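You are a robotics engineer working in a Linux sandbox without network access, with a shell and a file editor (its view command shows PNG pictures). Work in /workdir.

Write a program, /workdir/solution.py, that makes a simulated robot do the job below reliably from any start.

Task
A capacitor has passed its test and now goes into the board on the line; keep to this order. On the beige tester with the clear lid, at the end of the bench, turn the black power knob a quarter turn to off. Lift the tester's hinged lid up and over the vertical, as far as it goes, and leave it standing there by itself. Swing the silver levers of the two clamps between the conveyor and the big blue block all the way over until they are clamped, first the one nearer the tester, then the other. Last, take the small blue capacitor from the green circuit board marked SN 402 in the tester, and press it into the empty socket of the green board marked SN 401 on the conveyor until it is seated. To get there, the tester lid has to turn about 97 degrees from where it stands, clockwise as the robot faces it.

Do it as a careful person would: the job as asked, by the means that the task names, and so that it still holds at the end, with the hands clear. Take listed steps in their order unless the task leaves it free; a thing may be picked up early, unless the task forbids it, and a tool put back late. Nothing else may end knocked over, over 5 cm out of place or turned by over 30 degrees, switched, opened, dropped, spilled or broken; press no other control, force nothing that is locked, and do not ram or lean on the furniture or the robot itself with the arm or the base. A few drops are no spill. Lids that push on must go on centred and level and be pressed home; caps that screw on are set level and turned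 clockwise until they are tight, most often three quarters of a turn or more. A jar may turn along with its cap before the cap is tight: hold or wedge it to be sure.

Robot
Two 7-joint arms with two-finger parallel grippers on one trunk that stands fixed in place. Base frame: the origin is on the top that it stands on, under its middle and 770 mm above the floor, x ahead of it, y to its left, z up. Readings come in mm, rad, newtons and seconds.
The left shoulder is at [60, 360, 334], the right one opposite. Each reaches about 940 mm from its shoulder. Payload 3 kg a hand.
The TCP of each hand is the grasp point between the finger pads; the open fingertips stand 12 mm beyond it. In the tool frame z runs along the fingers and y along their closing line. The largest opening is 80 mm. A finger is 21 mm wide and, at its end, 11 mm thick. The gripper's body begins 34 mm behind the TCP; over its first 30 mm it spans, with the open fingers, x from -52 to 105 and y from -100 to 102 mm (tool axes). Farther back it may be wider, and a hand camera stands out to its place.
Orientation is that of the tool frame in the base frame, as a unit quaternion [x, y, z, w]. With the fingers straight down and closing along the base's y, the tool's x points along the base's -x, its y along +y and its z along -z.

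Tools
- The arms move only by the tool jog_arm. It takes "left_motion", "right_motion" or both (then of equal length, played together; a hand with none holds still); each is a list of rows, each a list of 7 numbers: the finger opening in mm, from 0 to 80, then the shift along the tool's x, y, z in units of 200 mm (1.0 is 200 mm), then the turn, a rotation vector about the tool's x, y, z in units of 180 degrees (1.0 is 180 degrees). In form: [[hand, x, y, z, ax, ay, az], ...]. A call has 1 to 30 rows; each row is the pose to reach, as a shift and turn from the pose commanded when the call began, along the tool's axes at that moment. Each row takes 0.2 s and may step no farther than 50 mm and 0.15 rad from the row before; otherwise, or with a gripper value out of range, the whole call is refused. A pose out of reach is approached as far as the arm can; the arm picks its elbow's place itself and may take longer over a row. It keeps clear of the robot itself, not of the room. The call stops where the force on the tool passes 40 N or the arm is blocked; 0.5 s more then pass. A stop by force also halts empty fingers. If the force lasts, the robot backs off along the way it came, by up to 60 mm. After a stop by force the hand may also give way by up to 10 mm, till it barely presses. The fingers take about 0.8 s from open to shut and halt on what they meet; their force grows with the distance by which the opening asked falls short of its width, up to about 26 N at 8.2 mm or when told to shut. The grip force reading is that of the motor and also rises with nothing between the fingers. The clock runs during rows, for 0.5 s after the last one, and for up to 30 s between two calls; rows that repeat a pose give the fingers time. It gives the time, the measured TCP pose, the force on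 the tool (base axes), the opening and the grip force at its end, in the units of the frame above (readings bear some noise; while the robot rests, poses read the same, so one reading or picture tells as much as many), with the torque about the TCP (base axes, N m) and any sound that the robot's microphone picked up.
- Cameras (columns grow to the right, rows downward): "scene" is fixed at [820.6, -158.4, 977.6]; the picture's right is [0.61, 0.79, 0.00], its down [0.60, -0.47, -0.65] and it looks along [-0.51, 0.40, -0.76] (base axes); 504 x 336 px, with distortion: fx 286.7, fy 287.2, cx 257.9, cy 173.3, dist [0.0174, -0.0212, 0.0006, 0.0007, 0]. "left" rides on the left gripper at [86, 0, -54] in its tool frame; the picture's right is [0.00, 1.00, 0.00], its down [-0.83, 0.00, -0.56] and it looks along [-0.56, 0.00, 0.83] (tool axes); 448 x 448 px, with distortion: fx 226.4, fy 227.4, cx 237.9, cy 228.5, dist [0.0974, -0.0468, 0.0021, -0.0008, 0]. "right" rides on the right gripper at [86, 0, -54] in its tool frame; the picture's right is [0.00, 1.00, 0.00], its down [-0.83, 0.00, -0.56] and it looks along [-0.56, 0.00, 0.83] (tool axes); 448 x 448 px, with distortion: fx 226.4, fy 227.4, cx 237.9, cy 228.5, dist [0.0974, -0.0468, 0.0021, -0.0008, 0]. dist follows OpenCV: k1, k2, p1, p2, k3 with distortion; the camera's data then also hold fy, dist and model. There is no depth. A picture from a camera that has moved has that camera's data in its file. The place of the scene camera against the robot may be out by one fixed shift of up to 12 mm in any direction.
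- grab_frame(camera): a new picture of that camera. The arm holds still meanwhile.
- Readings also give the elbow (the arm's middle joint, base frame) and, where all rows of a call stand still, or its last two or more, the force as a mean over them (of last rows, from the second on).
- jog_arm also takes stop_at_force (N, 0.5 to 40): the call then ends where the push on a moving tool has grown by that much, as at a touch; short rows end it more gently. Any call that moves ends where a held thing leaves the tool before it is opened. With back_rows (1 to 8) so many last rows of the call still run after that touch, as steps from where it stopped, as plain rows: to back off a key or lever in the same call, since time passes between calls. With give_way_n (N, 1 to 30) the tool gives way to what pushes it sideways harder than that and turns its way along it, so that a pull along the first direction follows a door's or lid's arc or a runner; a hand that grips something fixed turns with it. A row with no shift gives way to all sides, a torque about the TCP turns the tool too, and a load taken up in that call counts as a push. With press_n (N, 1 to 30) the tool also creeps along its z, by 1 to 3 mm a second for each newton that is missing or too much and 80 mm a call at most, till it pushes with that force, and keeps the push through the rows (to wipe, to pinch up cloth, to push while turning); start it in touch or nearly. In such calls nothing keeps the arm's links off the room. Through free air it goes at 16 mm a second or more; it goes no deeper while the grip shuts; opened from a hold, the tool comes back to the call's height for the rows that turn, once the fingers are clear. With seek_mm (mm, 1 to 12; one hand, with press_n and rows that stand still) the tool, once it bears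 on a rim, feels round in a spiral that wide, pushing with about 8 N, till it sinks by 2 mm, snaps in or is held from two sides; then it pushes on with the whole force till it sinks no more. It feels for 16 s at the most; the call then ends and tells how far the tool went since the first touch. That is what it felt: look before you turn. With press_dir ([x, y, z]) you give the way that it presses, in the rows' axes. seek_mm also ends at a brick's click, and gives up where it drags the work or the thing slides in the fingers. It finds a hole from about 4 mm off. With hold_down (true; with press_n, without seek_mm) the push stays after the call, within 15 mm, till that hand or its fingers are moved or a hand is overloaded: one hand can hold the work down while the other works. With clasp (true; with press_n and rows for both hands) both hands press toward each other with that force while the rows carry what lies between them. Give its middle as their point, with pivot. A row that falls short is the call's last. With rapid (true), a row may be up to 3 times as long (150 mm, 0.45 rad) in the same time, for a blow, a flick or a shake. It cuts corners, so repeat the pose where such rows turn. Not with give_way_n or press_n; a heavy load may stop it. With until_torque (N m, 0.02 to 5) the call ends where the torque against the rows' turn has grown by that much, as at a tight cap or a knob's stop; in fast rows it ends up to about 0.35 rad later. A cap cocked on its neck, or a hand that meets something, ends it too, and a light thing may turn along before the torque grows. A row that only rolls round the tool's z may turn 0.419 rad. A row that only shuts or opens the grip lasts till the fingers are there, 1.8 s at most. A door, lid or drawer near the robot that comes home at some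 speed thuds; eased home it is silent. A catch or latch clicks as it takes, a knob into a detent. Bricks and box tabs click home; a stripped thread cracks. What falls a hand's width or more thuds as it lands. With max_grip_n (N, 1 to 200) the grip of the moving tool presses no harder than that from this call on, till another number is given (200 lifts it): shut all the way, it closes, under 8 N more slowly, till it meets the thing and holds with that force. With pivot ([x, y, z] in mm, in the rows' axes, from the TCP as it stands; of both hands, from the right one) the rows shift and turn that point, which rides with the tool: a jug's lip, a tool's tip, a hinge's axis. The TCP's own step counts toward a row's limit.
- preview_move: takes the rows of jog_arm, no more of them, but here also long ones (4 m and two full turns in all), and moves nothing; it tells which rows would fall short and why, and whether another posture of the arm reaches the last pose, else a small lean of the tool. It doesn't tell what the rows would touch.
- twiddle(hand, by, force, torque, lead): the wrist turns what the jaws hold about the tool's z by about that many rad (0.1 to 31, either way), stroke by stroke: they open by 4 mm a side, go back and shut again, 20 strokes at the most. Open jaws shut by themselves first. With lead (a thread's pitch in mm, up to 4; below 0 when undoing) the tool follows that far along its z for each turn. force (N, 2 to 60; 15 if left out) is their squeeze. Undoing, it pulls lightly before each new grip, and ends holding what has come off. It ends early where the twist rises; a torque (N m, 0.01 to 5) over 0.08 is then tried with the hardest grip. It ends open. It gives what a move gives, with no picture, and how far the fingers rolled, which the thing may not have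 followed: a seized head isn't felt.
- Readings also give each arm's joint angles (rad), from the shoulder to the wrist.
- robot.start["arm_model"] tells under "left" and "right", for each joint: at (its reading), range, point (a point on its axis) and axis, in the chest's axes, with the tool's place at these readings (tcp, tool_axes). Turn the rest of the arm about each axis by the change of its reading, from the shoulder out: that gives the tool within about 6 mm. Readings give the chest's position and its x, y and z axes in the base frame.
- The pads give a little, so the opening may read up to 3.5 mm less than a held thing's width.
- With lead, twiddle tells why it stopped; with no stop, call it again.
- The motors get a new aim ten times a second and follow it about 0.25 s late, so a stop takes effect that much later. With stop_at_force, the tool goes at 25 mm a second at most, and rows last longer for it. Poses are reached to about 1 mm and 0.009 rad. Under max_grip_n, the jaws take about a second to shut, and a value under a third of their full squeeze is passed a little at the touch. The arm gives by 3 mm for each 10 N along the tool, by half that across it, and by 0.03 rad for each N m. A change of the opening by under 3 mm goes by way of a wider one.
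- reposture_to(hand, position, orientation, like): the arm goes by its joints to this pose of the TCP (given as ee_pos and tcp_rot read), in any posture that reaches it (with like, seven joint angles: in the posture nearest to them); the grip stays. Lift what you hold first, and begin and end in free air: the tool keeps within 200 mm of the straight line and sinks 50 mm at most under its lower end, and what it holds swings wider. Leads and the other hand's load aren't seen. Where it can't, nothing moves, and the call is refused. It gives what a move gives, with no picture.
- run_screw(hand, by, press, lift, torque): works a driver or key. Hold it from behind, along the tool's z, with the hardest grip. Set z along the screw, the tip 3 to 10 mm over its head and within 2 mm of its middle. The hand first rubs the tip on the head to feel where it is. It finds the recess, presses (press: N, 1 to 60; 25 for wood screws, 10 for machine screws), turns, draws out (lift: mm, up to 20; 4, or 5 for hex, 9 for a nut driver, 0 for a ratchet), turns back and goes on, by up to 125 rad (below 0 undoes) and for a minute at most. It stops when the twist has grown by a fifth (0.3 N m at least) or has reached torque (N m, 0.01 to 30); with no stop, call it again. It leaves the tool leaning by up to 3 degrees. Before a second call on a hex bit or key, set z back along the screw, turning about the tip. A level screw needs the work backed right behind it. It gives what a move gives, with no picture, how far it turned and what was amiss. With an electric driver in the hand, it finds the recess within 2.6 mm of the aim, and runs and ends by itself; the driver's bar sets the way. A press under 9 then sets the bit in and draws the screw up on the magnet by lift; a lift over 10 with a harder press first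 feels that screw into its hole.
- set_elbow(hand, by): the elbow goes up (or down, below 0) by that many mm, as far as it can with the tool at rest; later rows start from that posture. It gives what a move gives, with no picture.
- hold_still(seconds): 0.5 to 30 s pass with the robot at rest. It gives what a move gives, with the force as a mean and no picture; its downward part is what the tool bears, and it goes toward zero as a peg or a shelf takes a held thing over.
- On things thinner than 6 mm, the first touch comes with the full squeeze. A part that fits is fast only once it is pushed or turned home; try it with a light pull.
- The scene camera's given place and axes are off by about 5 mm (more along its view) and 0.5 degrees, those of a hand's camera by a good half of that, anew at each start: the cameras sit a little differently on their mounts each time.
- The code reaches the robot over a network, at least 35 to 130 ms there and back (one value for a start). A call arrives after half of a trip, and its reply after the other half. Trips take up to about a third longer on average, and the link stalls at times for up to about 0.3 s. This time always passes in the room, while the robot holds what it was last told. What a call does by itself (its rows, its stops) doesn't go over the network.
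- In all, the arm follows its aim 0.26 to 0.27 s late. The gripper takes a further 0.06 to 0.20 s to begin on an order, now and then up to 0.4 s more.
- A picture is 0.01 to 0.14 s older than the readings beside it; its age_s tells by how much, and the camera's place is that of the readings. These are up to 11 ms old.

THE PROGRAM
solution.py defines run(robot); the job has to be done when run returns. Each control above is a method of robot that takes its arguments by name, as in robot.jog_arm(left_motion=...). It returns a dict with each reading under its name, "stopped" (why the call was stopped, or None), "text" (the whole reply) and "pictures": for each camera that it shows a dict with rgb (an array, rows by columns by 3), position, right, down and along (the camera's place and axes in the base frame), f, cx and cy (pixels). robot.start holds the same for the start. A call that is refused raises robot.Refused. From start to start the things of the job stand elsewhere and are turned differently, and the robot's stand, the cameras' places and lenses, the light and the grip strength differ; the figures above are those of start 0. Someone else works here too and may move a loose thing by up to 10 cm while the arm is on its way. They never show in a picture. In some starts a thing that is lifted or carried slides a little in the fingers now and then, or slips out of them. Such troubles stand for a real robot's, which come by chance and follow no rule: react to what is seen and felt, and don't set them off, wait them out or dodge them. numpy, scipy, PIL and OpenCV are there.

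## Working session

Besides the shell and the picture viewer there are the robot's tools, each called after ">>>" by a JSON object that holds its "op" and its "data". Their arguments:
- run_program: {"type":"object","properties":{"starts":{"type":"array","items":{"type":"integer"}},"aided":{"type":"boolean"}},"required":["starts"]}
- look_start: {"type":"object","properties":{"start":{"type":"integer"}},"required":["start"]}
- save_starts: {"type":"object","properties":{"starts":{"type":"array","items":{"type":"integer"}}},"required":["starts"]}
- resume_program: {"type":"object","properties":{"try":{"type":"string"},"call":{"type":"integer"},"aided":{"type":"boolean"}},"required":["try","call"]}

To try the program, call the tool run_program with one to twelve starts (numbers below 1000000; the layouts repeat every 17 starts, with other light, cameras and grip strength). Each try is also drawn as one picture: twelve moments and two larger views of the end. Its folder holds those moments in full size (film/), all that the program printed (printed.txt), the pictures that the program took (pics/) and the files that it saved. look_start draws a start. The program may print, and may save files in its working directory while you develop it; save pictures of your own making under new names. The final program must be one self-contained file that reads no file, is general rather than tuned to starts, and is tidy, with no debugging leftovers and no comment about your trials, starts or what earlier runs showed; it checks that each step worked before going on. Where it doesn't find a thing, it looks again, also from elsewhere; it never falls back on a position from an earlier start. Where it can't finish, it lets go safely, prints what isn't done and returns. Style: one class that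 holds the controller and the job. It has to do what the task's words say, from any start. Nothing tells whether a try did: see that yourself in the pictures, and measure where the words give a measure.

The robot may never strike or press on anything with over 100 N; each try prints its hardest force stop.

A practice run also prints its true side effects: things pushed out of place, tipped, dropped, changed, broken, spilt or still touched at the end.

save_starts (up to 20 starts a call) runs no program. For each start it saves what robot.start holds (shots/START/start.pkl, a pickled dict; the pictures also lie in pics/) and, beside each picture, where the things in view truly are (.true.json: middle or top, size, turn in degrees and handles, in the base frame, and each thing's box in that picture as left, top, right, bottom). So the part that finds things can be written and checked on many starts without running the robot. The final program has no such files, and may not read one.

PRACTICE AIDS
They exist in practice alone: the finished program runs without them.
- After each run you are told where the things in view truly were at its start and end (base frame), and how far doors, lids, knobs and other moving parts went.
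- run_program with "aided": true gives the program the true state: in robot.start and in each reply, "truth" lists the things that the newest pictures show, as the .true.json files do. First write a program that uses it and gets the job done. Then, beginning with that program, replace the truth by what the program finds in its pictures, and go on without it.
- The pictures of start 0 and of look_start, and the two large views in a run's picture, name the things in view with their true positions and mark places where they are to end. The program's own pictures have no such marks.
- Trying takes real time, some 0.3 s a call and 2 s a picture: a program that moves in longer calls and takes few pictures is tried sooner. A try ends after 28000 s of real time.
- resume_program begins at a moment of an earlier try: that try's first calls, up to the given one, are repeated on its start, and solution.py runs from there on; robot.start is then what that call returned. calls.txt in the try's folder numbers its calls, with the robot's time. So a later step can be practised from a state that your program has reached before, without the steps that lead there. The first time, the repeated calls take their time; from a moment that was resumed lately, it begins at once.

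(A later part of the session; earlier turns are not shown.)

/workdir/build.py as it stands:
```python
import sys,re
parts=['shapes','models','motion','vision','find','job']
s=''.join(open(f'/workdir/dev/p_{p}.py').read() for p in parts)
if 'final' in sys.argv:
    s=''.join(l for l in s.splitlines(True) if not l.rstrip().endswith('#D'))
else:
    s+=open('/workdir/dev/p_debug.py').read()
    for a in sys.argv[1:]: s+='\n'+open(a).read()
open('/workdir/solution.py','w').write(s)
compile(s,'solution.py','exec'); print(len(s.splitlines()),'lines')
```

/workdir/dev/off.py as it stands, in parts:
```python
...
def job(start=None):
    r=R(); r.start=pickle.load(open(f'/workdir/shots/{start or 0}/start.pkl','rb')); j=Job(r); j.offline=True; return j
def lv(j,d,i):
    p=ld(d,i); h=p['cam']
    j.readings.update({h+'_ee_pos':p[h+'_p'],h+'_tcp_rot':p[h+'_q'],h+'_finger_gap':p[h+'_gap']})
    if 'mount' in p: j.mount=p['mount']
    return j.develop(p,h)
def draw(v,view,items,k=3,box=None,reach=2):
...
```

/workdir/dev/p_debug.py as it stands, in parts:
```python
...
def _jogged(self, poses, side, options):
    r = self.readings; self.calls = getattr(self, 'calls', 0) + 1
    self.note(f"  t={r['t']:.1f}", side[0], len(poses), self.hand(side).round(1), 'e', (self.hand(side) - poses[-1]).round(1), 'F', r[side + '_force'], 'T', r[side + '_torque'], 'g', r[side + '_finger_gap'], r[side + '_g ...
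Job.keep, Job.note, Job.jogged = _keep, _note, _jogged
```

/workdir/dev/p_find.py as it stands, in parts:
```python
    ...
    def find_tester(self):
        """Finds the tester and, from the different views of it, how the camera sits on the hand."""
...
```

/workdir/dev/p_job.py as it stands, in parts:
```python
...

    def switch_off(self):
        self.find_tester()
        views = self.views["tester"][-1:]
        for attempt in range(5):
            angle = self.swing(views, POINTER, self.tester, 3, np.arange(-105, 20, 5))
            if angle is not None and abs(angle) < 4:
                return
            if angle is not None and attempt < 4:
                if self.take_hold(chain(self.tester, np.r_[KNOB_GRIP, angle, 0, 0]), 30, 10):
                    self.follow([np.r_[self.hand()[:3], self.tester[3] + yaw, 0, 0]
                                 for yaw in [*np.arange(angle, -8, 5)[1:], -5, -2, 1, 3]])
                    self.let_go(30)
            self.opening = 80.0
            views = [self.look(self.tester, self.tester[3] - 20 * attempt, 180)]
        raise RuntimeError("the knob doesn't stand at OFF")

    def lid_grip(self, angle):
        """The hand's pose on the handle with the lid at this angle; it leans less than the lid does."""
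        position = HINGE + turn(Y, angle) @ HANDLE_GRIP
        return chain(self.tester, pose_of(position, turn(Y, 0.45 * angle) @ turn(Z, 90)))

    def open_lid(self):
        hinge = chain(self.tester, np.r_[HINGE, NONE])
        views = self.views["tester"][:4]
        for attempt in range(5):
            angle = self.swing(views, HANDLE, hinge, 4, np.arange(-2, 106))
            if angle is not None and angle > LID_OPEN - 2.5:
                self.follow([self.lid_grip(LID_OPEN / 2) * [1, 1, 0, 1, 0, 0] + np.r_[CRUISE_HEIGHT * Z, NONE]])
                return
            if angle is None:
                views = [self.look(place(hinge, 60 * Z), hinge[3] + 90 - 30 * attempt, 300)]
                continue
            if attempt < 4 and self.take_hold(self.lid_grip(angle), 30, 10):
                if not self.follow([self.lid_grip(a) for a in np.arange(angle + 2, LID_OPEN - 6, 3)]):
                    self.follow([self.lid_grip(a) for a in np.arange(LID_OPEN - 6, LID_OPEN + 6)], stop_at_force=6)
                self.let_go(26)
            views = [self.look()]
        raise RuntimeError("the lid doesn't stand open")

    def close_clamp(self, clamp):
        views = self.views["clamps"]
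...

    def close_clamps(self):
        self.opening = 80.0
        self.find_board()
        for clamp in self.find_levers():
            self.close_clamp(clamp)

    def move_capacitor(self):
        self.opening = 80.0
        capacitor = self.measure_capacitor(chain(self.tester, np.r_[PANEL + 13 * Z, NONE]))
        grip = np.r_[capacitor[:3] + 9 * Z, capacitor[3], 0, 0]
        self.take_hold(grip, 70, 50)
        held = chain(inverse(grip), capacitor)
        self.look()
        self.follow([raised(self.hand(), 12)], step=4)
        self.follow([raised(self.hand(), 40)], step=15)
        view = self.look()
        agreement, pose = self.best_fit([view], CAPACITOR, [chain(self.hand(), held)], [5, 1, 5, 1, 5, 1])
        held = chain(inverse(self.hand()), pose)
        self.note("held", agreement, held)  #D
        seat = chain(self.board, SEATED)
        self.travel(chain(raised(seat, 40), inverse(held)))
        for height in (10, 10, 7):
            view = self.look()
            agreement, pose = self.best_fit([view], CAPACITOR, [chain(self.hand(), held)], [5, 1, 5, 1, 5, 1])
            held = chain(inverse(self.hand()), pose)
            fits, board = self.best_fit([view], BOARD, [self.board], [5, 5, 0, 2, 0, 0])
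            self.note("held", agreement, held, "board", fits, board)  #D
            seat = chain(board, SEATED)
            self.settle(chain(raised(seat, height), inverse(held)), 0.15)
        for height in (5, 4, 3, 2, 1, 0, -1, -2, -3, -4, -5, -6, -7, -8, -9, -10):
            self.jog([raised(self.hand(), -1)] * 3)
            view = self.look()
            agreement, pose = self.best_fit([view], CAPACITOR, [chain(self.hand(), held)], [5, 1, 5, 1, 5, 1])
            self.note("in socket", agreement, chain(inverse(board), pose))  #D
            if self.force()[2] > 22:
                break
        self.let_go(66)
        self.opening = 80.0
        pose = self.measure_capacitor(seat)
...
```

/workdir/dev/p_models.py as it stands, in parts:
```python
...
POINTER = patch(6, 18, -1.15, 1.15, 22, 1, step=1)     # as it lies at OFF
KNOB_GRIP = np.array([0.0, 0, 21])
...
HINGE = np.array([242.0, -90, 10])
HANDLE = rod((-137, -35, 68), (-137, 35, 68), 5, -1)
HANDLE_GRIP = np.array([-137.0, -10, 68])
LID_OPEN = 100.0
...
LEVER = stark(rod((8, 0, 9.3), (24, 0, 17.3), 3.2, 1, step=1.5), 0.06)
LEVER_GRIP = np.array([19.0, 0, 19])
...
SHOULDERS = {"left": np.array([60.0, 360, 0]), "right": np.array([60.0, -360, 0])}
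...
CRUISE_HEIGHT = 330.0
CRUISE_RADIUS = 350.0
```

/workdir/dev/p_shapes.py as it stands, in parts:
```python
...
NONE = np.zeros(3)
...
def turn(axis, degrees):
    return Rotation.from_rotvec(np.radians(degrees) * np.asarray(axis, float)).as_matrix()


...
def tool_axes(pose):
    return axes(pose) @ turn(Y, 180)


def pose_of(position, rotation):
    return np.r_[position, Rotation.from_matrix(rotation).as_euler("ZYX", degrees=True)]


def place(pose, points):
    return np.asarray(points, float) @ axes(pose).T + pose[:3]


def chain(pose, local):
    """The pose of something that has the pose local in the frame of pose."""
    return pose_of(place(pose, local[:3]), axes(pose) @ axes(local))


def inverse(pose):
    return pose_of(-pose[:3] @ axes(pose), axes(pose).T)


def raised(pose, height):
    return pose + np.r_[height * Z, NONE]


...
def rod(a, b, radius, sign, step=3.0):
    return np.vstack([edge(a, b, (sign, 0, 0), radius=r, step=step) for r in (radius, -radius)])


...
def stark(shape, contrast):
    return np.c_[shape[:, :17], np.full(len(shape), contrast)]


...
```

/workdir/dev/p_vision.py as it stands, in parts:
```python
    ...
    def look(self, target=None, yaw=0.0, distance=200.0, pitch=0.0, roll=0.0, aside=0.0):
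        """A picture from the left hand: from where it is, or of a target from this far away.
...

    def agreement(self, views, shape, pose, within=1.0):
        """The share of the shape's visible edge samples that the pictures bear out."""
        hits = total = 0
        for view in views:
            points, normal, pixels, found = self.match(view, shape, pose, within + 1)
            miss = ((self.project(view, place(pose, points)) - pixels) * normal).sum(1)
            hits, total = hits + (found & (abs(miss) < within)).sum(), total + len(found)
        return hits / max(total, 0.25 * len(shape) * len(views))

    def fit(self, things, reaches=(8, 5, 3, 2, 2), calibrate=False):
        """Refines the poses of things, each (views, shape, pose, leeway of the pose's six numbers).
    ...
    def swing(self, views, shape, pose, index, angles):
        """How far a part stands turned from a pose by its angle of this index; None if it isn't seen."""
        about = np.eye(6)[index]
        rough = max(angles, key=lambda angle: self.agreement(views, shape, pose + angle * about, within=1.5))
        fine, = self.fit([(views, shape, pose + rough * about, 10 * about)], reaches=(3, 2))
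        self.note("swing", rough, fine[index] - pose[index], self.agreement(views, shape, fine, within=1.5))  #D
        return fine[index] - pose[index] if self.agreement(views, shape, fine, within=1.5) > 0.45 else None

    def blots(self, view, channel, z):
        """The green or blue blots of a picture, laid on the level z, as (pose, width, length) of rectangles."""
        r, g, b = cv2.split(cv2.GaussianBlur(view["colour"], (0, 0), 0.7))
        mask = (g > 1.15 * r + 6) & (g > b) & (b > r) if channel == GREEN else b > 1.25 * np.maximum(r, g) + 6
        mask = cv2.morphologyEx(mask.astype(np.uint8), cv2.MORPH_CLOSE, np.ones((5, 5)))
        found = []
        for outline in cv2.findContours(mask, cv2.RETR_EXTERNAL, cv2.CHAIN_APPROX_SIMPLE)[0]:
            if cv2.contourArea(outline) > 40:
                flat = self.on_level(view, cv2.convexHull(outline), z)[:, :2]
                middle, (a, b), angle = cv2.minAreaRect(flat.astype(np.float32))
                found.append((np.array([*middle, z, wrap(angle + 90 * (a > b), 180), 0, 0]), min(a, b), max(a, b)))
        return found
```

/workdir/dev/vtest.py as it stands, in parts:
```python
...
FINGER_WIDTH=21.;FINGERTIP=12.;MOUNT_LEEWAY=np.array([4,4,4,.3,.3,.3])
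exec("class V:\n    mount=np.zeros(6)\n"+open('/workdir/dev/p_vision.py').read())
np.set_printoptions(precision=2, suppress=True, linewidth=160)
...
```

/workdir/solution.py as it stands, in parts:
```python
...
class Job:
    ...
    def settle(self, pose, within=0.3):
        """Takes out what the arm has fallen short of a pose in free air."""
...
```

```bash
cd /workdir; cat > dev/p_motion.py <<'E'

class Job:
    """The controller of the arms and the job that they do."""

    def __init__(self, robot):
        self.robot = robot
        self.readings = dict(robot.start)
        self.aims = {side: self.hand(side) for side in SHOULDERS}
        self.opening = 80.0
        self.clicked = False
        self.mount = np.zeros(6)
        self.tester = self.board = None
        self.views = {}

    # ------------------------------------------------------------------ motion

    @property
    def aim(self):
        """The pose that the left hand was last told; it stands within about a millimetre of it."""
        return self.aims["left"]

    def hand(self, side="left"):
        rotation = Rotation.from_quat(self.readings[side + "_tcp_rot"]).as_matrix()
        return pose_of(self.readings[side + "_ee_pos"], rotation @ turn(Y, 180))

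    def gap(self):
        return self.readings["left_finger_gap"]

    def force(self):
        return np.array(self.readings["left_force"])

    def jog(self, poses, side="left", **options):
        """One call of the arm through these poses. Gives why it was stopped, or None."""
        start = self.aims[side]
        back = tool_axes(start).T
        rows = [[self.opening if side == "left" else 80.0, *(back @ (pose[:3] - start[:3]) / 200).tolist(),
                 *(Rotation.from_matrix(back @ tool_axes(pose)).as_rotvec() / np.pi).tolist()] for pose in poses]
        reply = self.robot.jog_arm(**{side + "_motion": rows}, **options)
        self.readings.update(reply)
        self.clicked |= "click" in (reply.get("heard") or "")
        miss, way = self.hand(side) - poses[-1], np.linalg.norm(poses[-1][:3] - start[:3])
        loaded = np.linalg.norm(reply[side + "_force"]) > 2.5 or np.linalg.norm(reply[side + "_torque"]) > 0.12
        if reply["stopped"] or "press_n" in options or (np.linalg.norm(miss[:3]) > 5 and not loaded):
            trust = 1.0
        else:
            trust = 0.0 if loaded or way < 1.5 else min(0.25 + way / 600, 0.7)
        self.aims[side] = poses[-1] + trust * miss
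        self.jogged(poses, side, options)  #D
        return reply["stopped"]

    def follow(self, poses, step=40.0, side="left", **options):
        """Moves the hand through these poses, however far apart. Gives why it was stopped, or None."""
        poses = list(poses)
        while poses:
            route = [self.aims[side]]
            for pose in poses:
                change = pose - route[-1]
                count = np.ceil(max(np.linalg.norm(change[:3]) / step, abs(change[3:]).sum() / 7.5, 1))
                route.extend(np.linspace(route[-1], pose, int(count) + 1)[1:])
            route, poses = route[:23], route[23:]
            easing = [0.2 * route[-2] + 0.8 * route[-1], route[-1], route[-1]]
            stopped = self.jog(route[1:-1] + easing, side, **options)
            if stopped:
                return stopped
        return None

    def travel(self, goal, height=0.0):
        """Goes up, across and down to a pose; a long way leads round the shoulder, drawn in and high."""
        start, shoulder = self.aim, SHOULDERS["left"]
        route = [start, goal]
        height = max(start[2], goal[2], height)
        if np.linalg.norm(goal[:2] - start[:2]) > 280:
            height = max(height, CRUISE_HEIGHT)
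            first, last = (np.degrees(np.arctan2(pose[1] - shoulder[1], pose[0] - shoulder[0])) for pose in route)
            if abs(last - first) > 40:
                route[1:1] = [shoulder + turn(Z, bearing) @ X * CRUISE_RADIUS
                              for bearing in np.linspace(first, last, int(abs(last - first) / 6) + 2)[1:-1]]
        poses = [np.r_[point[:2], height, angles]
                 for point, angles in zip(route, np.linspace(start[3:], goal[3:], len(route)))]
        if self.follow(poses + [goal]) and "force" in self.readings["stopped"]:
            raise RuntimeError("something is in the arm's way")

    def fingers(self, opening):
        """Opens or shuts the fingers where the hand is. Gives the gap that they come to."""
        self.opening = float(opening)
        self.jog([self.aim])
        return self.gap()

    def take_hold(self, pose, opening, width, approach=35.0):
        """Comes down along the fingers on a thing of this width and grips it. Tells whether it is held."""
        self.opening = float(opening)
        self.travel(chain(pose, np.r_[approach * Z, NONE]))
        self.follow([chain(pose, np.r_[18 * Z, NONE])], step=10, stop_at_force=8)
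        if np.linalg.norm(self.aim[:3] - pose[:3]) < 22 and not self.follow([pose], step=10, stop_at_force=8):
            if abs(self.fingers(0) - width + 1) < 3.5:
                self.clicked = False
                return True
        self.let_go(opening)
        return False

    def let_go(self, opening, distance=60.0):
        """Opens the fingers and draws them off along their length."""
        self.fingers(opening)
        self.follow([chain(self.aim, np.r_[distance * Z, NONE])], step=20)

    def turn_home(self, arc, angle, beyond):
        """Turns what is held along an arc (a pose for each angle) to 0, and on a little till it clicks."""
        stopped = self.follow([arc(a) for a in [*np.arange(angle, -6, 4)[1:], -3, 0]])
        for extra in np.arange(2, beyond + 1, 2):
            if stopped or np.linalg.norm(self.force()) > 20:
                return
            home = self.clicked
            stopped = self.jog([arc(extra)] * 2)
            if home:
                return

E
python3 - <<'E'
p='/workdir/dev/p_vision.py'; s=open(p).read()
s=s.replace('''def agreement(self, views, shape, pose, within=1.0):
        """The share of the shape's visible edge samples that the pictures bear out."""''','''def agreement(self, views, shape, pose, within=1.0, least=0.2):
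        """The share of the shape's visible edge samples, or of that least part of all, that is borne out."""''')
s=s.replace("max(total, 0.25 * len(shape) * len(views))","max(total, least * len(shape) * len(views))")
a=s.index("        rough = max(angles"); b=s.index("    def blots")
s=s[:a]+'''        rough = max(angles, key=lambda angle: self.agreement(views, shape, pose + angle * about, 1.5, 1.0))
        fine, = self.fit([(views, shape, pose + rough * about, 10 * about)], reaches=(3, 2))
        self.note("swing", rough, fine[index] - pose[index], self.agreement(views, shape, fine, 1.5, 0.8))  #D
        return fine[index] - pose[index] if self.agreement(views, shape, fine, 1.5, 0.8) > 0.6 else None

'''+s[b:]
open(p,'w').write(s)
p='/workdir/dev/p_job.py'; s=open(p).read()
a=s.index("    def switch_off"); b=s.index("    def close_clamps")
s=s[:a]+'''    def switch_off(self):
        self.find_tester()
        views = self.views["tester"][-1:]
        for attempt in range(5):
            angle = self.swing(views, POINTER, self.tester, 3, np.arange(-105, 20, 5))
            if angle is not None and abs(angle) < (4.5 if self.clicked else 2):
                return
            if angle is not None and attempt < 4:
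                if self.take_hold(chain(self.tester, np.r_[KNOB_GRIP, angle, 0, 0]), 30, 10):
                    self.turn_home(lambda a: chain(self.tester, np.r_[KNOB_GRIP, a, 0, 0]), angle, 10)
                    self.let_go(30)
            self.opening = 80.0
            views = [self.look(self.tester, self.tester[3] - 20 * attempt, 180)]
        raise RuntimeError("the knob doesn't stand at OFF")

    def lid_grip(self, angle):
        """The hand's pose on the handle with the lid at this angle; it leans less than the lid does."""
        position = HINGE + turn(Y, angle) @ HANDLE_GRIP
        return chain(self.tester, pose_of(position, turn(Y, 0.45 * angle) @ turn(Z, 90)))

    def lift_lid(self, angle):
        """Swings the lid, held at this angle, on till it meets its stop."""
        if self.follow([self.lid_grip(a) for a in [*np.arange(angle, LID_OPEN - 5, 3)[1:], max(angle, LID_OPEN - 3)]]):
            return
        for _ in range(3):
            x, _, z = place(inverse(self.tester), self.hand()[:3]) - HINGE
            angle = np.degrees(np.arctan2(HANDLE_GRIP[2], HANDLE_GRIP[0]) - np.arctan2(z, x))
            self.note("lid by hand", angle)  #D
            if angle > LID_OPEN - 0.7:
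                return
            self.follow([self.lid_grip(a) for a in np.arange(angle + 1, LID_OPEN + 4)], stop_at_force=10)

    def open_lid(self):
        hinge = chain(self.tester, np.r_[HINGE, NONE])
        views = self.views["tester"][:4]
        for attempt in range(5):
            angle = self.swing(views, HANDLE, hinge, 4, np.arange(-2, 106))
            if angle is not None and angle > LID_OPEN - 2:
                return
            if angle is not None and attempt < 4:
                self.travel(chain(self.lid_grip(angle), np.r_[60 * Z, NONE]), CRUISE_HEIGHT * (attempt > 0))
                if self.take_hold(self.lid_grip(angle), 30, 10):
                    self.lift_lid(angle)
                    self.let_go(26)
                views = [self.look()]
            else:
                self.travel(np.r_[self.aim[:2], CRUISE_HEIGHT + 50, self.aim[3], 0, 0])
                views = [self.look(place(hinge, [ahead, 0, 100]), hinge[3] + 90 - 20 * attempt, 260)
                         for ahead in (40, -40)]
        raise RuntimeError("the lid doesn't stand open")

    def close_clamp(self, clamp):
        def arc(a):
            return chain(clamp, np.r_[turn(Z, a) @ LEVER_GRIP, a, 0, 0])

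        views, self.clicked = self.views["clamps"], False
        for attempt in range(5):
            angle = self.swing(views, LEVER, clamp, 3, np.arange(-66, 9, 3))
            if angle is not None and angle > (-4 if self.clicked else -1.5):
                return
            if angle is not None and attempt < 4 and self.take_hold(arc(angle), 20, 6.5):
                self.turn_home(arc, angle, 10)
                self.let_go(20, 40)
            self.opening = 80.0
            views = [self.look(clamp, clamp[3] - 20 * attempt, 150)]
        raise RuntimeError("a clamp's lever isn't all the way over")

'''+s[b:]
s=s.replace("self.follow([raised(self.hand(), 12)], step=4)","self.follow([raised(self.aim, 12)], step=4)").replace("self.follow([raised(self.hand(), 40)], step=15)","self.follow([raised(self.aim, 40)], step=15)")
s=s.replace("for height in (10, 10, 7):","for height in (20, 12, 7):").replace("self.settle(chain(raised(seat, height), inverse(held)), 0.15)","self.follow([chain(raised(seat, height), inverse(held))], step=8)")
s=s.replace("self.jog([raised(self.hand(), -1)] * 3)","self.jog([raised(self.aim, -1)] * 3)")
open(p,'w').write(s)
E
sed -i "s/(r\['stopped'\] or '')\[:150\]/(r['stopped'] or '')[:400]/" dev/p_debug.py; python3 build.py
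```

```text
740 lines
```

>>> {"op": "run_program", "data": {"starts": [0]}}

```text
start 0: the program crashed; ended at 97 s after 56 calls; force stops 0; side effects: none; picture: runs/012_start0/film.png
truly, at the start (base frame, mm): tester power switch middle [45.0, 800.0, 70.0], turned to 90.0 degrees (shut 0.0, open 90.0); tester lid middle [200.0, 710.0, 94.0], turned to -0.0 degrees (shut 0.0, open 100.0); left swing clamp middle [664.0, 151.0, 199.0], turned to 0.0 degrees (shut 0.0, open 58.0); right swing clamp middle [664.0, 23.0, 198.0], turned to 0.0 degrees (shut 0.0, open 58.0); blue capacitor middle [60.0, 710.0, 73.0], turned -90.0 degrees; board SN 401 socket top [574.0, 74.0, 157.0], turned -90.0 degrees; circuit board middle [574.0, 74.0, 159.0], turned -90.0 degrees; board carrier middle [574.0, 74.0, 156.0], turned -90.0 degrees; circuit board middle [60.0, 710.0, 64.0], turned -90.0 degrees; test button middle [48.0, 615.0, 65.0], slid to -0.0 (shut 0.0, open 3.0)
truly, at the end (base frame, mm): tester power switch middle [45.0, 800.0, 70.0], turned to -0.0 degrees (shut 0.0, open 90.0); tester lid middle [326.0, 710.0, 152.0], turned to 100.0 degrees (shut 0.0, open 100.0); left swing clamp middle [664.0, 151.0, 199.0], turned to 0.0 degrees (shut 0.0, open 58.0); right swing clamp middle [664.0, 23.0, 198.0], turned to 0.0 degrees (shut 0.0, open 58.0); blue capacitor middle [72.0, 712.0, 73.0], turned -85.0 degrees; board SN 401 socket top [574.0, 74.0, 157.0], turned -90.0 degrees; board carrier middle [574.0, -426.0, 156.0], turned -90.0 degrees; circuit board middle [72.0, 712.0, 64.0], turned -85.0 degrees; small pin header middle [675.0, -358.0, 165.0], turned -115.0 degrees; small pin header middle [678.0, -382.0, 165.0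], turned -68.0 degrees; small pin header middle [675.0, -430.0, 165.0], turned -74.0 degrees; small pin header middle [681.0, -406.0, 165.0], turned -71.0 degrees; board tester plug middle [338.0, 980.0, 95.0], turned -90.0 degrees; lamp switch middle [330.0, -495.0, 65.0], turned to 0.0 degrees (shut 0.0, open 90.0); board carrier middle [574.0, 609.0, 156.0], turned -90.0 degrees; small pin header middle [704.0, -362.0, 165.0], turned -77.0 degrees
truly, parts that move: tester power switch turns from 0 (shut) to 90 (open) degrees: 90 at the start, -0 to 90 on the way, -0 at the end; tester lid turns from 0 (shut) to 100 (open) degrees: -0 at the start, -0 to 100 on the way, 100 at the end; left swing clamp turns from 0 (shut) to 58 (open) degrees: 0 at the start, 0 to 0 on the way, 0 at the end; right swing clamp turns from 0 (shut) to 58 (open) degrees: 0 at the start, 0 to 0 on the way, 0 at the end; test button slides from 0 (shut) to 3 (open) mm: -0 at the start, -0 to -0 on the way, -0 at the end; lamp switch turns from 0 (shut) to 90 (open) degrees: 0 at the start, 0 to 0 on the way, 0 at the end; main switch turns from 0 (shut) to 90 (open) degrees: 90 at the start, 90 to 90 on the way, 90 at the end
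Traceback (most recent call last):
  File "solution.py", line 721, in run
    Job(robot).run()
    ~~~~~~~~~~~~~~^^
  File "solution.py", line 717, in run
    step()
    ~~~~^^
  File "solution.py", line 652, in open_lid
    raise RuntimeError("the lid doesn't stand open")
RuntimeError: the lid doesn't stand open
```

```bash
cd /workdir; cat > lg.sh <<'E'
#!/bin/bash
# lg.sh RUN [from-pattern] [width]
d=$(ls -d runs/$1* | head -1)
sed -n "/${2:-.}/,\$p" $d/log.txt | sed 's/  */ /g; s/\[ /[/g; s/ \]/]/g; s/, /,/g; s/-0\. /0 /g; s/\. / /g; s/\.\]/]/g; s/stop_at_force/saf/' | cut -c1-${3:-230}
E
chmod +x lg.sh; ./lg.sh 012 TESTER 420
```

```text
TESTER [44.24 799.21 60.58 0.27 0 0] [4.15 -0.44 4.35 0.06 0.05 0.4] 0.93
swing -90 -91.05 1.0
 t=21.8 l 6 [44.6 798.8 117 -90.6 0 0] e [0.4 -0.4 0.4 0.1 0 0] F [0.4,-0.6,0.7] T [-0.01,-0.02,0.02] g 30.1 0.1 
 t=23.4 l 4 [44.3 798.7 100.1 -90.6 0 0] e [0.1 -0.5 0.5 0.1 0 0] F [0.3,-0.2,-0.5] T [-0.02,0.02,0.0] g 30.1 0.1 {'saf': 8} 
 t=25.0 l 4 [43.4 798 81.8 -90.6 0 0] e [-0.8 -1.2 0.2 0.1 0 0] F [-0.6,1.1,0.2] T [0.0,-0.02,-0.01] g 30.1 0.1 {'saf': 8} 
 t=26.1 l 1 [45.2 797.7 81.9 -90.2 0 0] e [1.2 -1.2 0.3 0.6 0 0] F [4.7,-0.2,-0.1] T [-0.04,-0.03,0.24] g 8.9 26.0 
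 t=31.5 l 24 [46.4 799.8 82 -4 -0.2 0] e [2.2 0.6 0.4 -1.3 -0.2 0] F [7.5,0.4,-0.1] T [-0.02,-0.04,-0.45] g 12.4 25.6 
 t=32.7 l 3 [46.2 799.9 82 -0.8 -0.2 0.1] e [2 0.7 0.4 -1.1 -0.2 0.1] F [3.7,0.9,3.1] T [-0.02,-0.01,-0.41] g 11.9 26.0 
 t=33.7 l 2 [46 800 82 1.1 -0.1 0.1] e [1.8 0.8 0.4 -1.1 -0.1 0.1] F [5.3,2.5,0.2] T [-0.05,-0.03,-0.44] g 11.1 26.0 
 t=34.6 l 2 [45.9 800 82 3.6 -0.2 0.1] e [1.7 0.8 0.4 -0.7 -0.2 0.1] F [6.4,3.0,-0.1] T [-0.02,-0.04,-0.42] g 10.8 26.2 click 
 t=35.6 l 2 [45.6 800.1 82 4.9 -0.1 -0] e [1.4 0.9 0.4 -1.3 -0.1 -0] F [5.4,2.1,0.4] T [-0.08,-0.46,-0.61] g 10.7 26.0 
 t=37.0 l 1 [45.6 800.2 82 5 -0.1 -0] e [1.4 1 0.4 -1.2 -0.1 -0] F [0.2,0.4,-0.2] T [0.01,-0.01,-0.02] g 30.8 0.0 
 t=38.5 l 5 [44 799.2 141.2 6.1 -0.1 -0] e [-0.2 0 -0.4 -0.2 -0.1 -0] F [0.6,-0.5,0.3] T [-0.01,0.0,-0.02] g 30.8 0.0 
 t=40.1 l 5 [77.9 799.1 180 0.3 0.2 0] e [-1.9 -0.3 0.6 0.1 0.2 0] F [-0.3,-1.0,0.6] T [0.01,0.0,-0.01] g 79.8 0.2 
shot 5
swing 0 0.51 1.0
== opening the lid
swing 0 0.05 0.98
 t=45.4 l 17 [149.5 699.7 198.3 90.3 -0.1 0.2] e [-0.3 0 -0.4 0.1 -0.1 0.2] F [0.3,0.8,0.6] T [0.01,-0.01,0.01] g 79.8 0.1 
 t=47.4 l 5 [150.6 699.7 174.6 90.3 -0.2 0.2] e [0.8 0 0.9 0.1 -0.2 0.1] F [-0.3,0.0,0.2] T [-0.01,0.01,0.0] g 29.9 0.0 
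 t=49.0 l 4 [150 699.8 156.2 90.3 0.1 -0.2] e [0.2 0.1 -0.5 0.1 0.1 -0.3] F [-0.3,0.1,-0.1] T [-0.03,-0.04,0.01] g 29.9 0.1 {'saf': 8} 
 t=50.6 l 4 [150.6 699.3 139 90.3 0.1 -0.2] e [0.8 -0.4 0.3 0.1 0.1 -0.3] F [0.0,-0.1,-0.3] T [-0.05,0.01,0.0] g 29.9 0.1 {'saf': 8} 
 t=51.8 l 1 [150.1 699.5 138.8 90.3 0.1 -0.2] e [0.1 -0.1 0 0 0.1 -0.2] F [-3.4,-0.3,0.3] T [0.01,0.04,-0.06] g 9.7 26.4 
 t=57.2 l 24 [293.5 699.5 226.1 89.9 0.4 29.9] e [0.3 -0.9 2.7 -0.3 0.4 0.2] F [-3.7,-3.6,6.6] T [-0.18,0.2,-0.06] g 9.7 26.1 
 t=60.2 l 12 [373.1 699.8 200 90.1 0.7 43.8] e [2.2 -1 1.7 -0.2 0.7 0.2] F [2.5,-4.8,4.9] T [-0.31,0.08,0.01] g 9.7 26.0 
lid by hand 97.33
 t=61.8 l 8 [379 700 195.7 89.9 0.5 45.5] e [-5.5 -0.8 7.5 -0.4 0.5 -1] F [1.2,-2.1,4.6] T [-0.13,0.07,-0.02] g 9.7 26.0 {'saf': 10} stopped in row 5 (left hand): the force on the tool changed by as much as was asked; the commanded pose now lies on the row's line,as far along as the tool got 
lid by hand 100.02
 t=63.4 l 1 [379.1 699.9 195.6 89.9 0.5 45.5] e [0.1 -0.1 -0.1 0 0 0] F [0.2,0.3,-0.4] T [0.0,0.01,0.0] g 25.6 0.0 
 t=64.9 l 5 [420.5 700.8 235.4 90.2 0.1 45.6] e [-1.3 0.5 -2.3 0.4 -0.4 0.1] F [-0.3,0.8,0.1] T [-0.02,-0.02,0.01] g 25.6 0.0 
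shot 6
swing 22 22.13 1.0
 t=68.8 l 14 [194.1 699.8 243.1 90.2 -0.2 10.1] e [-1.7 -0.1 -1.2 0 -0.2 0.1] F [-0.7,0.4,-0.3] T [-0.02,-0.06,0.0] g 25.6 0.0 
 t=70.5 l 5 [193.1 700.1 219.3 90.2 -0.2 10.1] e [1.6 0.2 -0.3 0 -0.2 0.1] F [0.2,-0.3,-0.3] T [-0.01,0.01,0.01] g 29.9 0.1 
 t=72.1 l 4 [189.4 698.8 202.1 90.2 -0.2 10.1] e [0.9 -1.1 -0.8 0 -0.2 0.1] F [-0.2,0.5,0.9] T [-0.03,0.03,-0.01] g 29.9 0.2 {'saf': 8} 
 t=73.7 l 4 [185.7 699.4 185.2 90.2 -0.2 10.1] e [0.3 -0.5 0 0 -0.2 0.1] F [-0.4,0.7,0.5] T [-0.02,0.0,0.0] g 29.9 0.1 {'saf': 8} 
 t=74.8 l 1 [185.7 699.4 185.2 90.8 -0.2 10.1] e [0.2 -0.3 0 0.5 -0.2 0.1] F [-0.7,-0.8,-0.1] T [-0.01,0.0,-0.04] g 0.1 20.3 
 t=76.0 l 1 [185.7 699.4 185.2 90.8 -0.2 10.1] e [0.2 -0.3 0 0.5 -0.2 0.1] F [-0.2,-0.2,-0.2] T [0.02,0.04,-0.03] g 30.3 0.0 
 t=77.6 l 5 [195.9 699.3 243.9 90.8 -0.2 10.1] e [0 -0.4 -0.4 0.5 -0.2 0.1] F [-0.2,0.2,-0.4] T [0.0,-0.04,0.02] g 30.3 0.0 
shot 7
swing 17 16.35 0.43
 t=80.2 l 9 [195.9 699.9 380.8 90.6 -0.2 -0.1] e [0 0.3 0.8 0.2 -0.2 -0.1] F [-0.2,0.9,0.9] T [0.02,0.0,0.01] g 30.3 0.1 
 t=82.8 l 10 [335.8 720.8 365.2 50.3 0 0.1] e [0.7 0.1 -1 0 0 0.1] F [-0.6,-0.5,-0.6] T [0.0,0.01,-0.02] g 30.3 0.0 
shot 8
 t=84.9 l 7 [254.9 719.7 365.7 50.2 0.3 -0.1] e [-0.2 -0.6 -0.5 -0.1 0.3 -0.1] F [0.5,0.0,0.4] T [0.01,0.03,-0.03] g 30.3 0.1 
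shot 9
swing 93 92.36 0.49
 t=87.3 l 5 [254.9 721 379.9 50.2 0.3 -0.1] e [-0.1 0.9 -0.1 -0.1 0.3 -0.1] F [0.4,-0.4,0.4] T [0.01,0.0,-0.02] g 30.3 0.0 
 t=89.2 l 7 [337.3 718 366 30.4 -0.2 0.2] e [-0.8 0.8 -0.2 0.1 -0.2 0.2] F [-0.2,-0.3,-0.5] T [0.05,0.0,-0.01] g 30.3 0.2 
shot 10
 t=91.1 l 6 [255.7 715.8 366.7 30.3 -0.1 -0.1] e [-2.4 -1 0.5 0 -0.1 -0.1] F [-0.4,-0.1,0.8] T [0.0,0.02,0.01] g 30.3 0.0 
shot 11
swing 92 92.22 0.7
 t=93.2 l 5 [257.4 716.5 380.4 30.3 0 -0.1] e [0.2 0.1 0.4 0 0 -0.1] F [-0.1,0.5,-0.3] T [0.02,0.01,0.02] g 30.3 0.0 
 t=95.2 l 7 [340.3 712.4 366.8 10.4 -0.2 0.2] e [0.6 -0.5 0.6 0.2 -0.2 0.2] F [0.3,-0.5,-0.7] T [0.0,0.01,-0.02] g 30.3 0.1 
shot 12
 t=97.3 l 7 [259.9 713 365.5 10.3 0.1 -0.2] e [0.2 0.5 -0.7 0.1 0.1 -0.2] F [0.8,0.5,1.1] T [0.02,0.0,0.01] g 30.3 0.0 
shot 13
```

```bash
cd /workdir; cat > /tmp/r.py <<'E'
exec(open('/workdir/dev/off.py').read())
j=job(0); T=np.array([44.24,799.21,60.58,0.27,0,0]); H=chain(T,np.r_[HINGE,NONE]); ims=[]
U=np.vstack([HANDLE]+[rod((-137,y,42),(-137,y,56),5,-1,step=2) for y in (-50,50)])
for i,A in ((6,(22,100)),(11,(92,100)),(2,(0,)),(3,(0,))):
    w=lv(j,'012_start0',i); j.mount=np.array([4.15,-.44,4.35,.06,.05,.4])
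    ims.append(draw(j,w,[(U,H+[0,0,0,0,a,0]) for a in A],k=2,box=330)); print([j.agreement([w],U,H+[0,0,0,0,a,0],1.5,1) for a in A])
cv2.imwrite('v/s.png',np.vstack([np.hstack(ims[:2]),np.hstack(ims[2:])]))
E
python3 /tmp/r.py
```

```text
[np.float64(0.6216216216216216), np.float64(0.9324324324324325)]
[np.float64(0.44594594594594594), np.float64(0.5540540540540541)]
[np.float64(0.9594594594594594)]
[np.float64(0.9459459459459459)]
```

View /workdir/v/s.png

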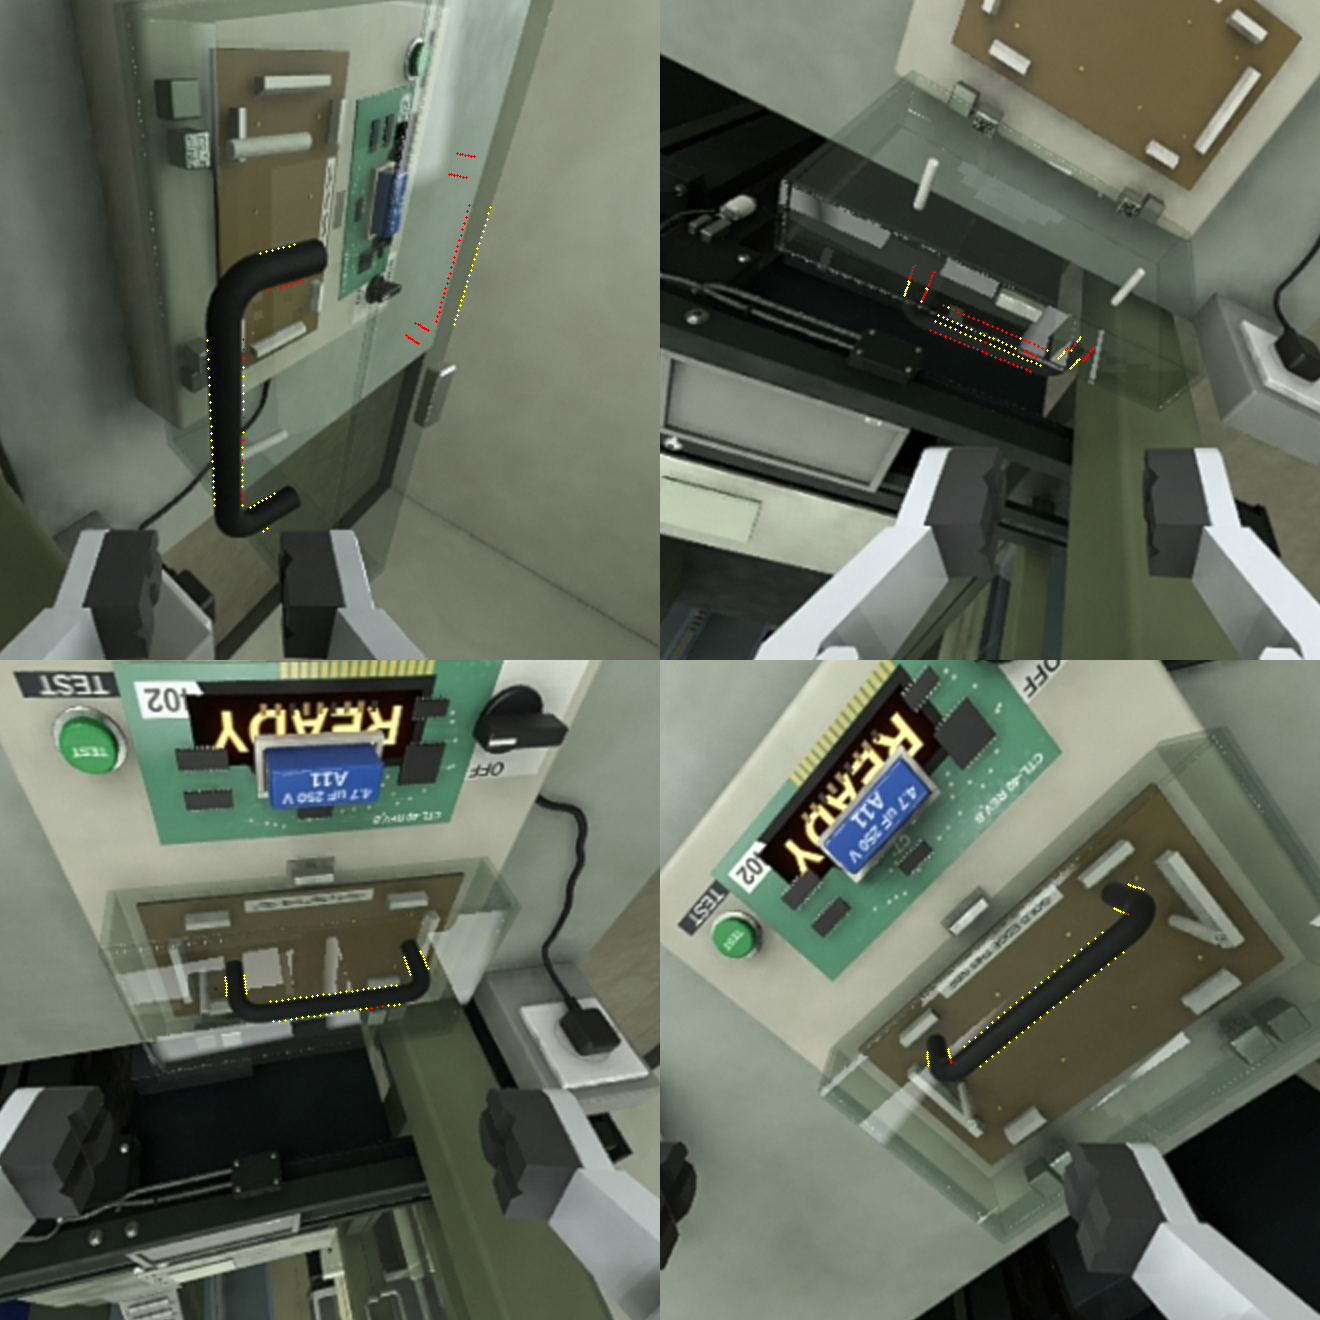

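```bash
cd /workdir; python3 - <<'E'
p='/workdir/dev/p_models.py'; s=open(p).read()
s=s.replace("HANDLE = rod((-137, -35, 68), (-137, 35, 68), 5, -1)","HANDLE = stark(np.vstack([rod((-137, -35, 68), (-137, 35, 68), 4.9, -1),\n                          *(rod((-137, y, 42), (-137, y, 56), 4.9, -1, step=2) for y in (-50, 50))]), 0.08)")
open(p,'w').write(s)
p='/workdir/dev/p_vision.py'; s=open(p).read()
s=s.replace("pose + angle * about, 1.5, 1.0))","pose + angle * about, 2.0, 1.0))")
open(p,'w').write(s)
p='/workdir/dev/p_job.py'; s=open(p).read()
s=s.replace("np.arange(-2, 106))","np.arange(-2, 104, 0.5))")
a=s.index("                self.travel(np.r_[self.aim[:2], CRUISE_HEIGHT + 50"); b=s.index('        raise RuntimeError("the lid')
s=s[:a]+'''                if attempt % 2:
                    self.travel(chain(self.lid_grip(LID_OPEN), np.r_[90 * Z, NONE]), CRUISE_HEIGHT)
                    views = [self.look()]
                else:
                    views = [self.look(place(hinge, [-110, 0, 80]), hinge[3] + 90, 320)]
'''+s[b:]
open(p,'w').write(s)
E
python3 build.py
```

```text
743 lines
```

>>> {"op": "run_program", "data": {"starts": [0]}}

```text
start 0: the program ran to its end; ended at 210 s after 130 calls; force stops 0; side effects: none; picture: runs/013_start0/film.png
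truly, at the start (base frame, mm): tester power switch middle [45.0, 800.0, 70.0], turned to 90.0 degrees (shut 0.0, open 90.0); tester lid middle [200.0, 710.0, 94.0], turned to -0.0 degrees (shut 0.0, open 100.0); left swing clamp middle [664.0, 151.0, 199.0], turned to 0.0 degrees (shut 0.0, open 58.0); right swing clamp middle [664.0, 23.0, 198.0], turned to 0.0 degrees (shut 0.0, open 58.0); blue capacitor middle [60.0, 710.0, 73.0], turned -90.0 degrees; board SN 401 socket top [574.0, 74.0, 157.0], turned -90.0 degrees; circuit board middle [574.0, 74.0, 159.0], turned -90.0 degrees; board carrier middle [574.0, 74.0, 156.0], turned -90.0 degrees; circuit board middle [60.0, 710.0, 64.0], turned -90.0 degrees; test button middle [48.0, 615.0, 65.0], slid to -0.0 (shut 0.0, open 3.0)
truly, at the end (base frame, mm): tester power switch middle [45.0, 800.0, 70.0], turned to 0.0 degrees (shut 0.0, open 90.0); tester lid middle [326.0, 710.0, 152.0], turned to 100.0 degrees (shut 0.0, open 100.0); left swing clamp middle [644.0, 137.0, 199.0], turned to 58.0 degrees (shut 0.0, open 58.0); right swing clamp middle [644.0, 9.0, 198.0], turned to 58.0 degrees (shut 0.0, open 58.0); blue capacitor middle [575.0, 72.0, 168.0], turned -91.0 degrees; board SN 401 socket top [575.0, 72.0, 157.0], turned -91.0 degrees; left clamp piston middle [618.0, 142.0, 169.0], slid to 1.6 (shut 0.0, open 4.0); circuit board middle [575.0, 72.0, 159.0], turned -91.0 degrees; board carrier middle [574.0, 73.0, 156.0], turned -90.0 degrees; right clamp piston middle [618.0, 15.0, 169.0], slid to 1.6 (shut 0.0, open 4.0); board carrier middle [574.0, -426.0, 156.0], turned -90.0 degrees; small pin header middle [675.0, -358.0, 165.0], turned -115.0 degrees; small pin header middle [678.0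, -382.0, 165.0], turned -68.0 degrees; small pin header middle [675.0, -430.0, 165.0], turned -74.0 degrees; small pin header middle [681.0, -406.0, 165.0], turned -71.0 degrees; lamp switch middle [330.0, -495.0, 65.0], turned to 0.0 degrees (shut 0.0, open 90.0)
truly, parts that move: tester power switch turns from 0 (shut) to 90 (open) degrees: 90 at the start, -0 to 90 on the way, 0 at the end; tester lid turns from 0 (shut) to 100 (open) degrees: -0 at the start, -0 to 100 on the way, 100 at the end; left swing clamp turns from 0 (shut) to 58 (open) degrees: 0 at the start, 0 to 58 on the way, 58 at the end; right swing clamp turns from 0 (shut) to 58 (open) degrees: 0 at the start, 0 to 58 on the way, 58 at the end; test button slides from 0 (shut) to 3 (open) mm: -0 at the start, -0 to -0 on the way, -0 at the end; lamp switch turns from 0 (shut) to 90 (open) degrees: 0 at the start, 0 to 0 on the way, 0 at the end; main switch turns from 0 (shut) to 90 (open) degrees: 90 at the start, 90 to 90 on the way, 90 at the end; left socket contact slides from 0 (shut) to 2 (open) mm: -0 at the start, -0 to -0 on the way, -0 at the end
```

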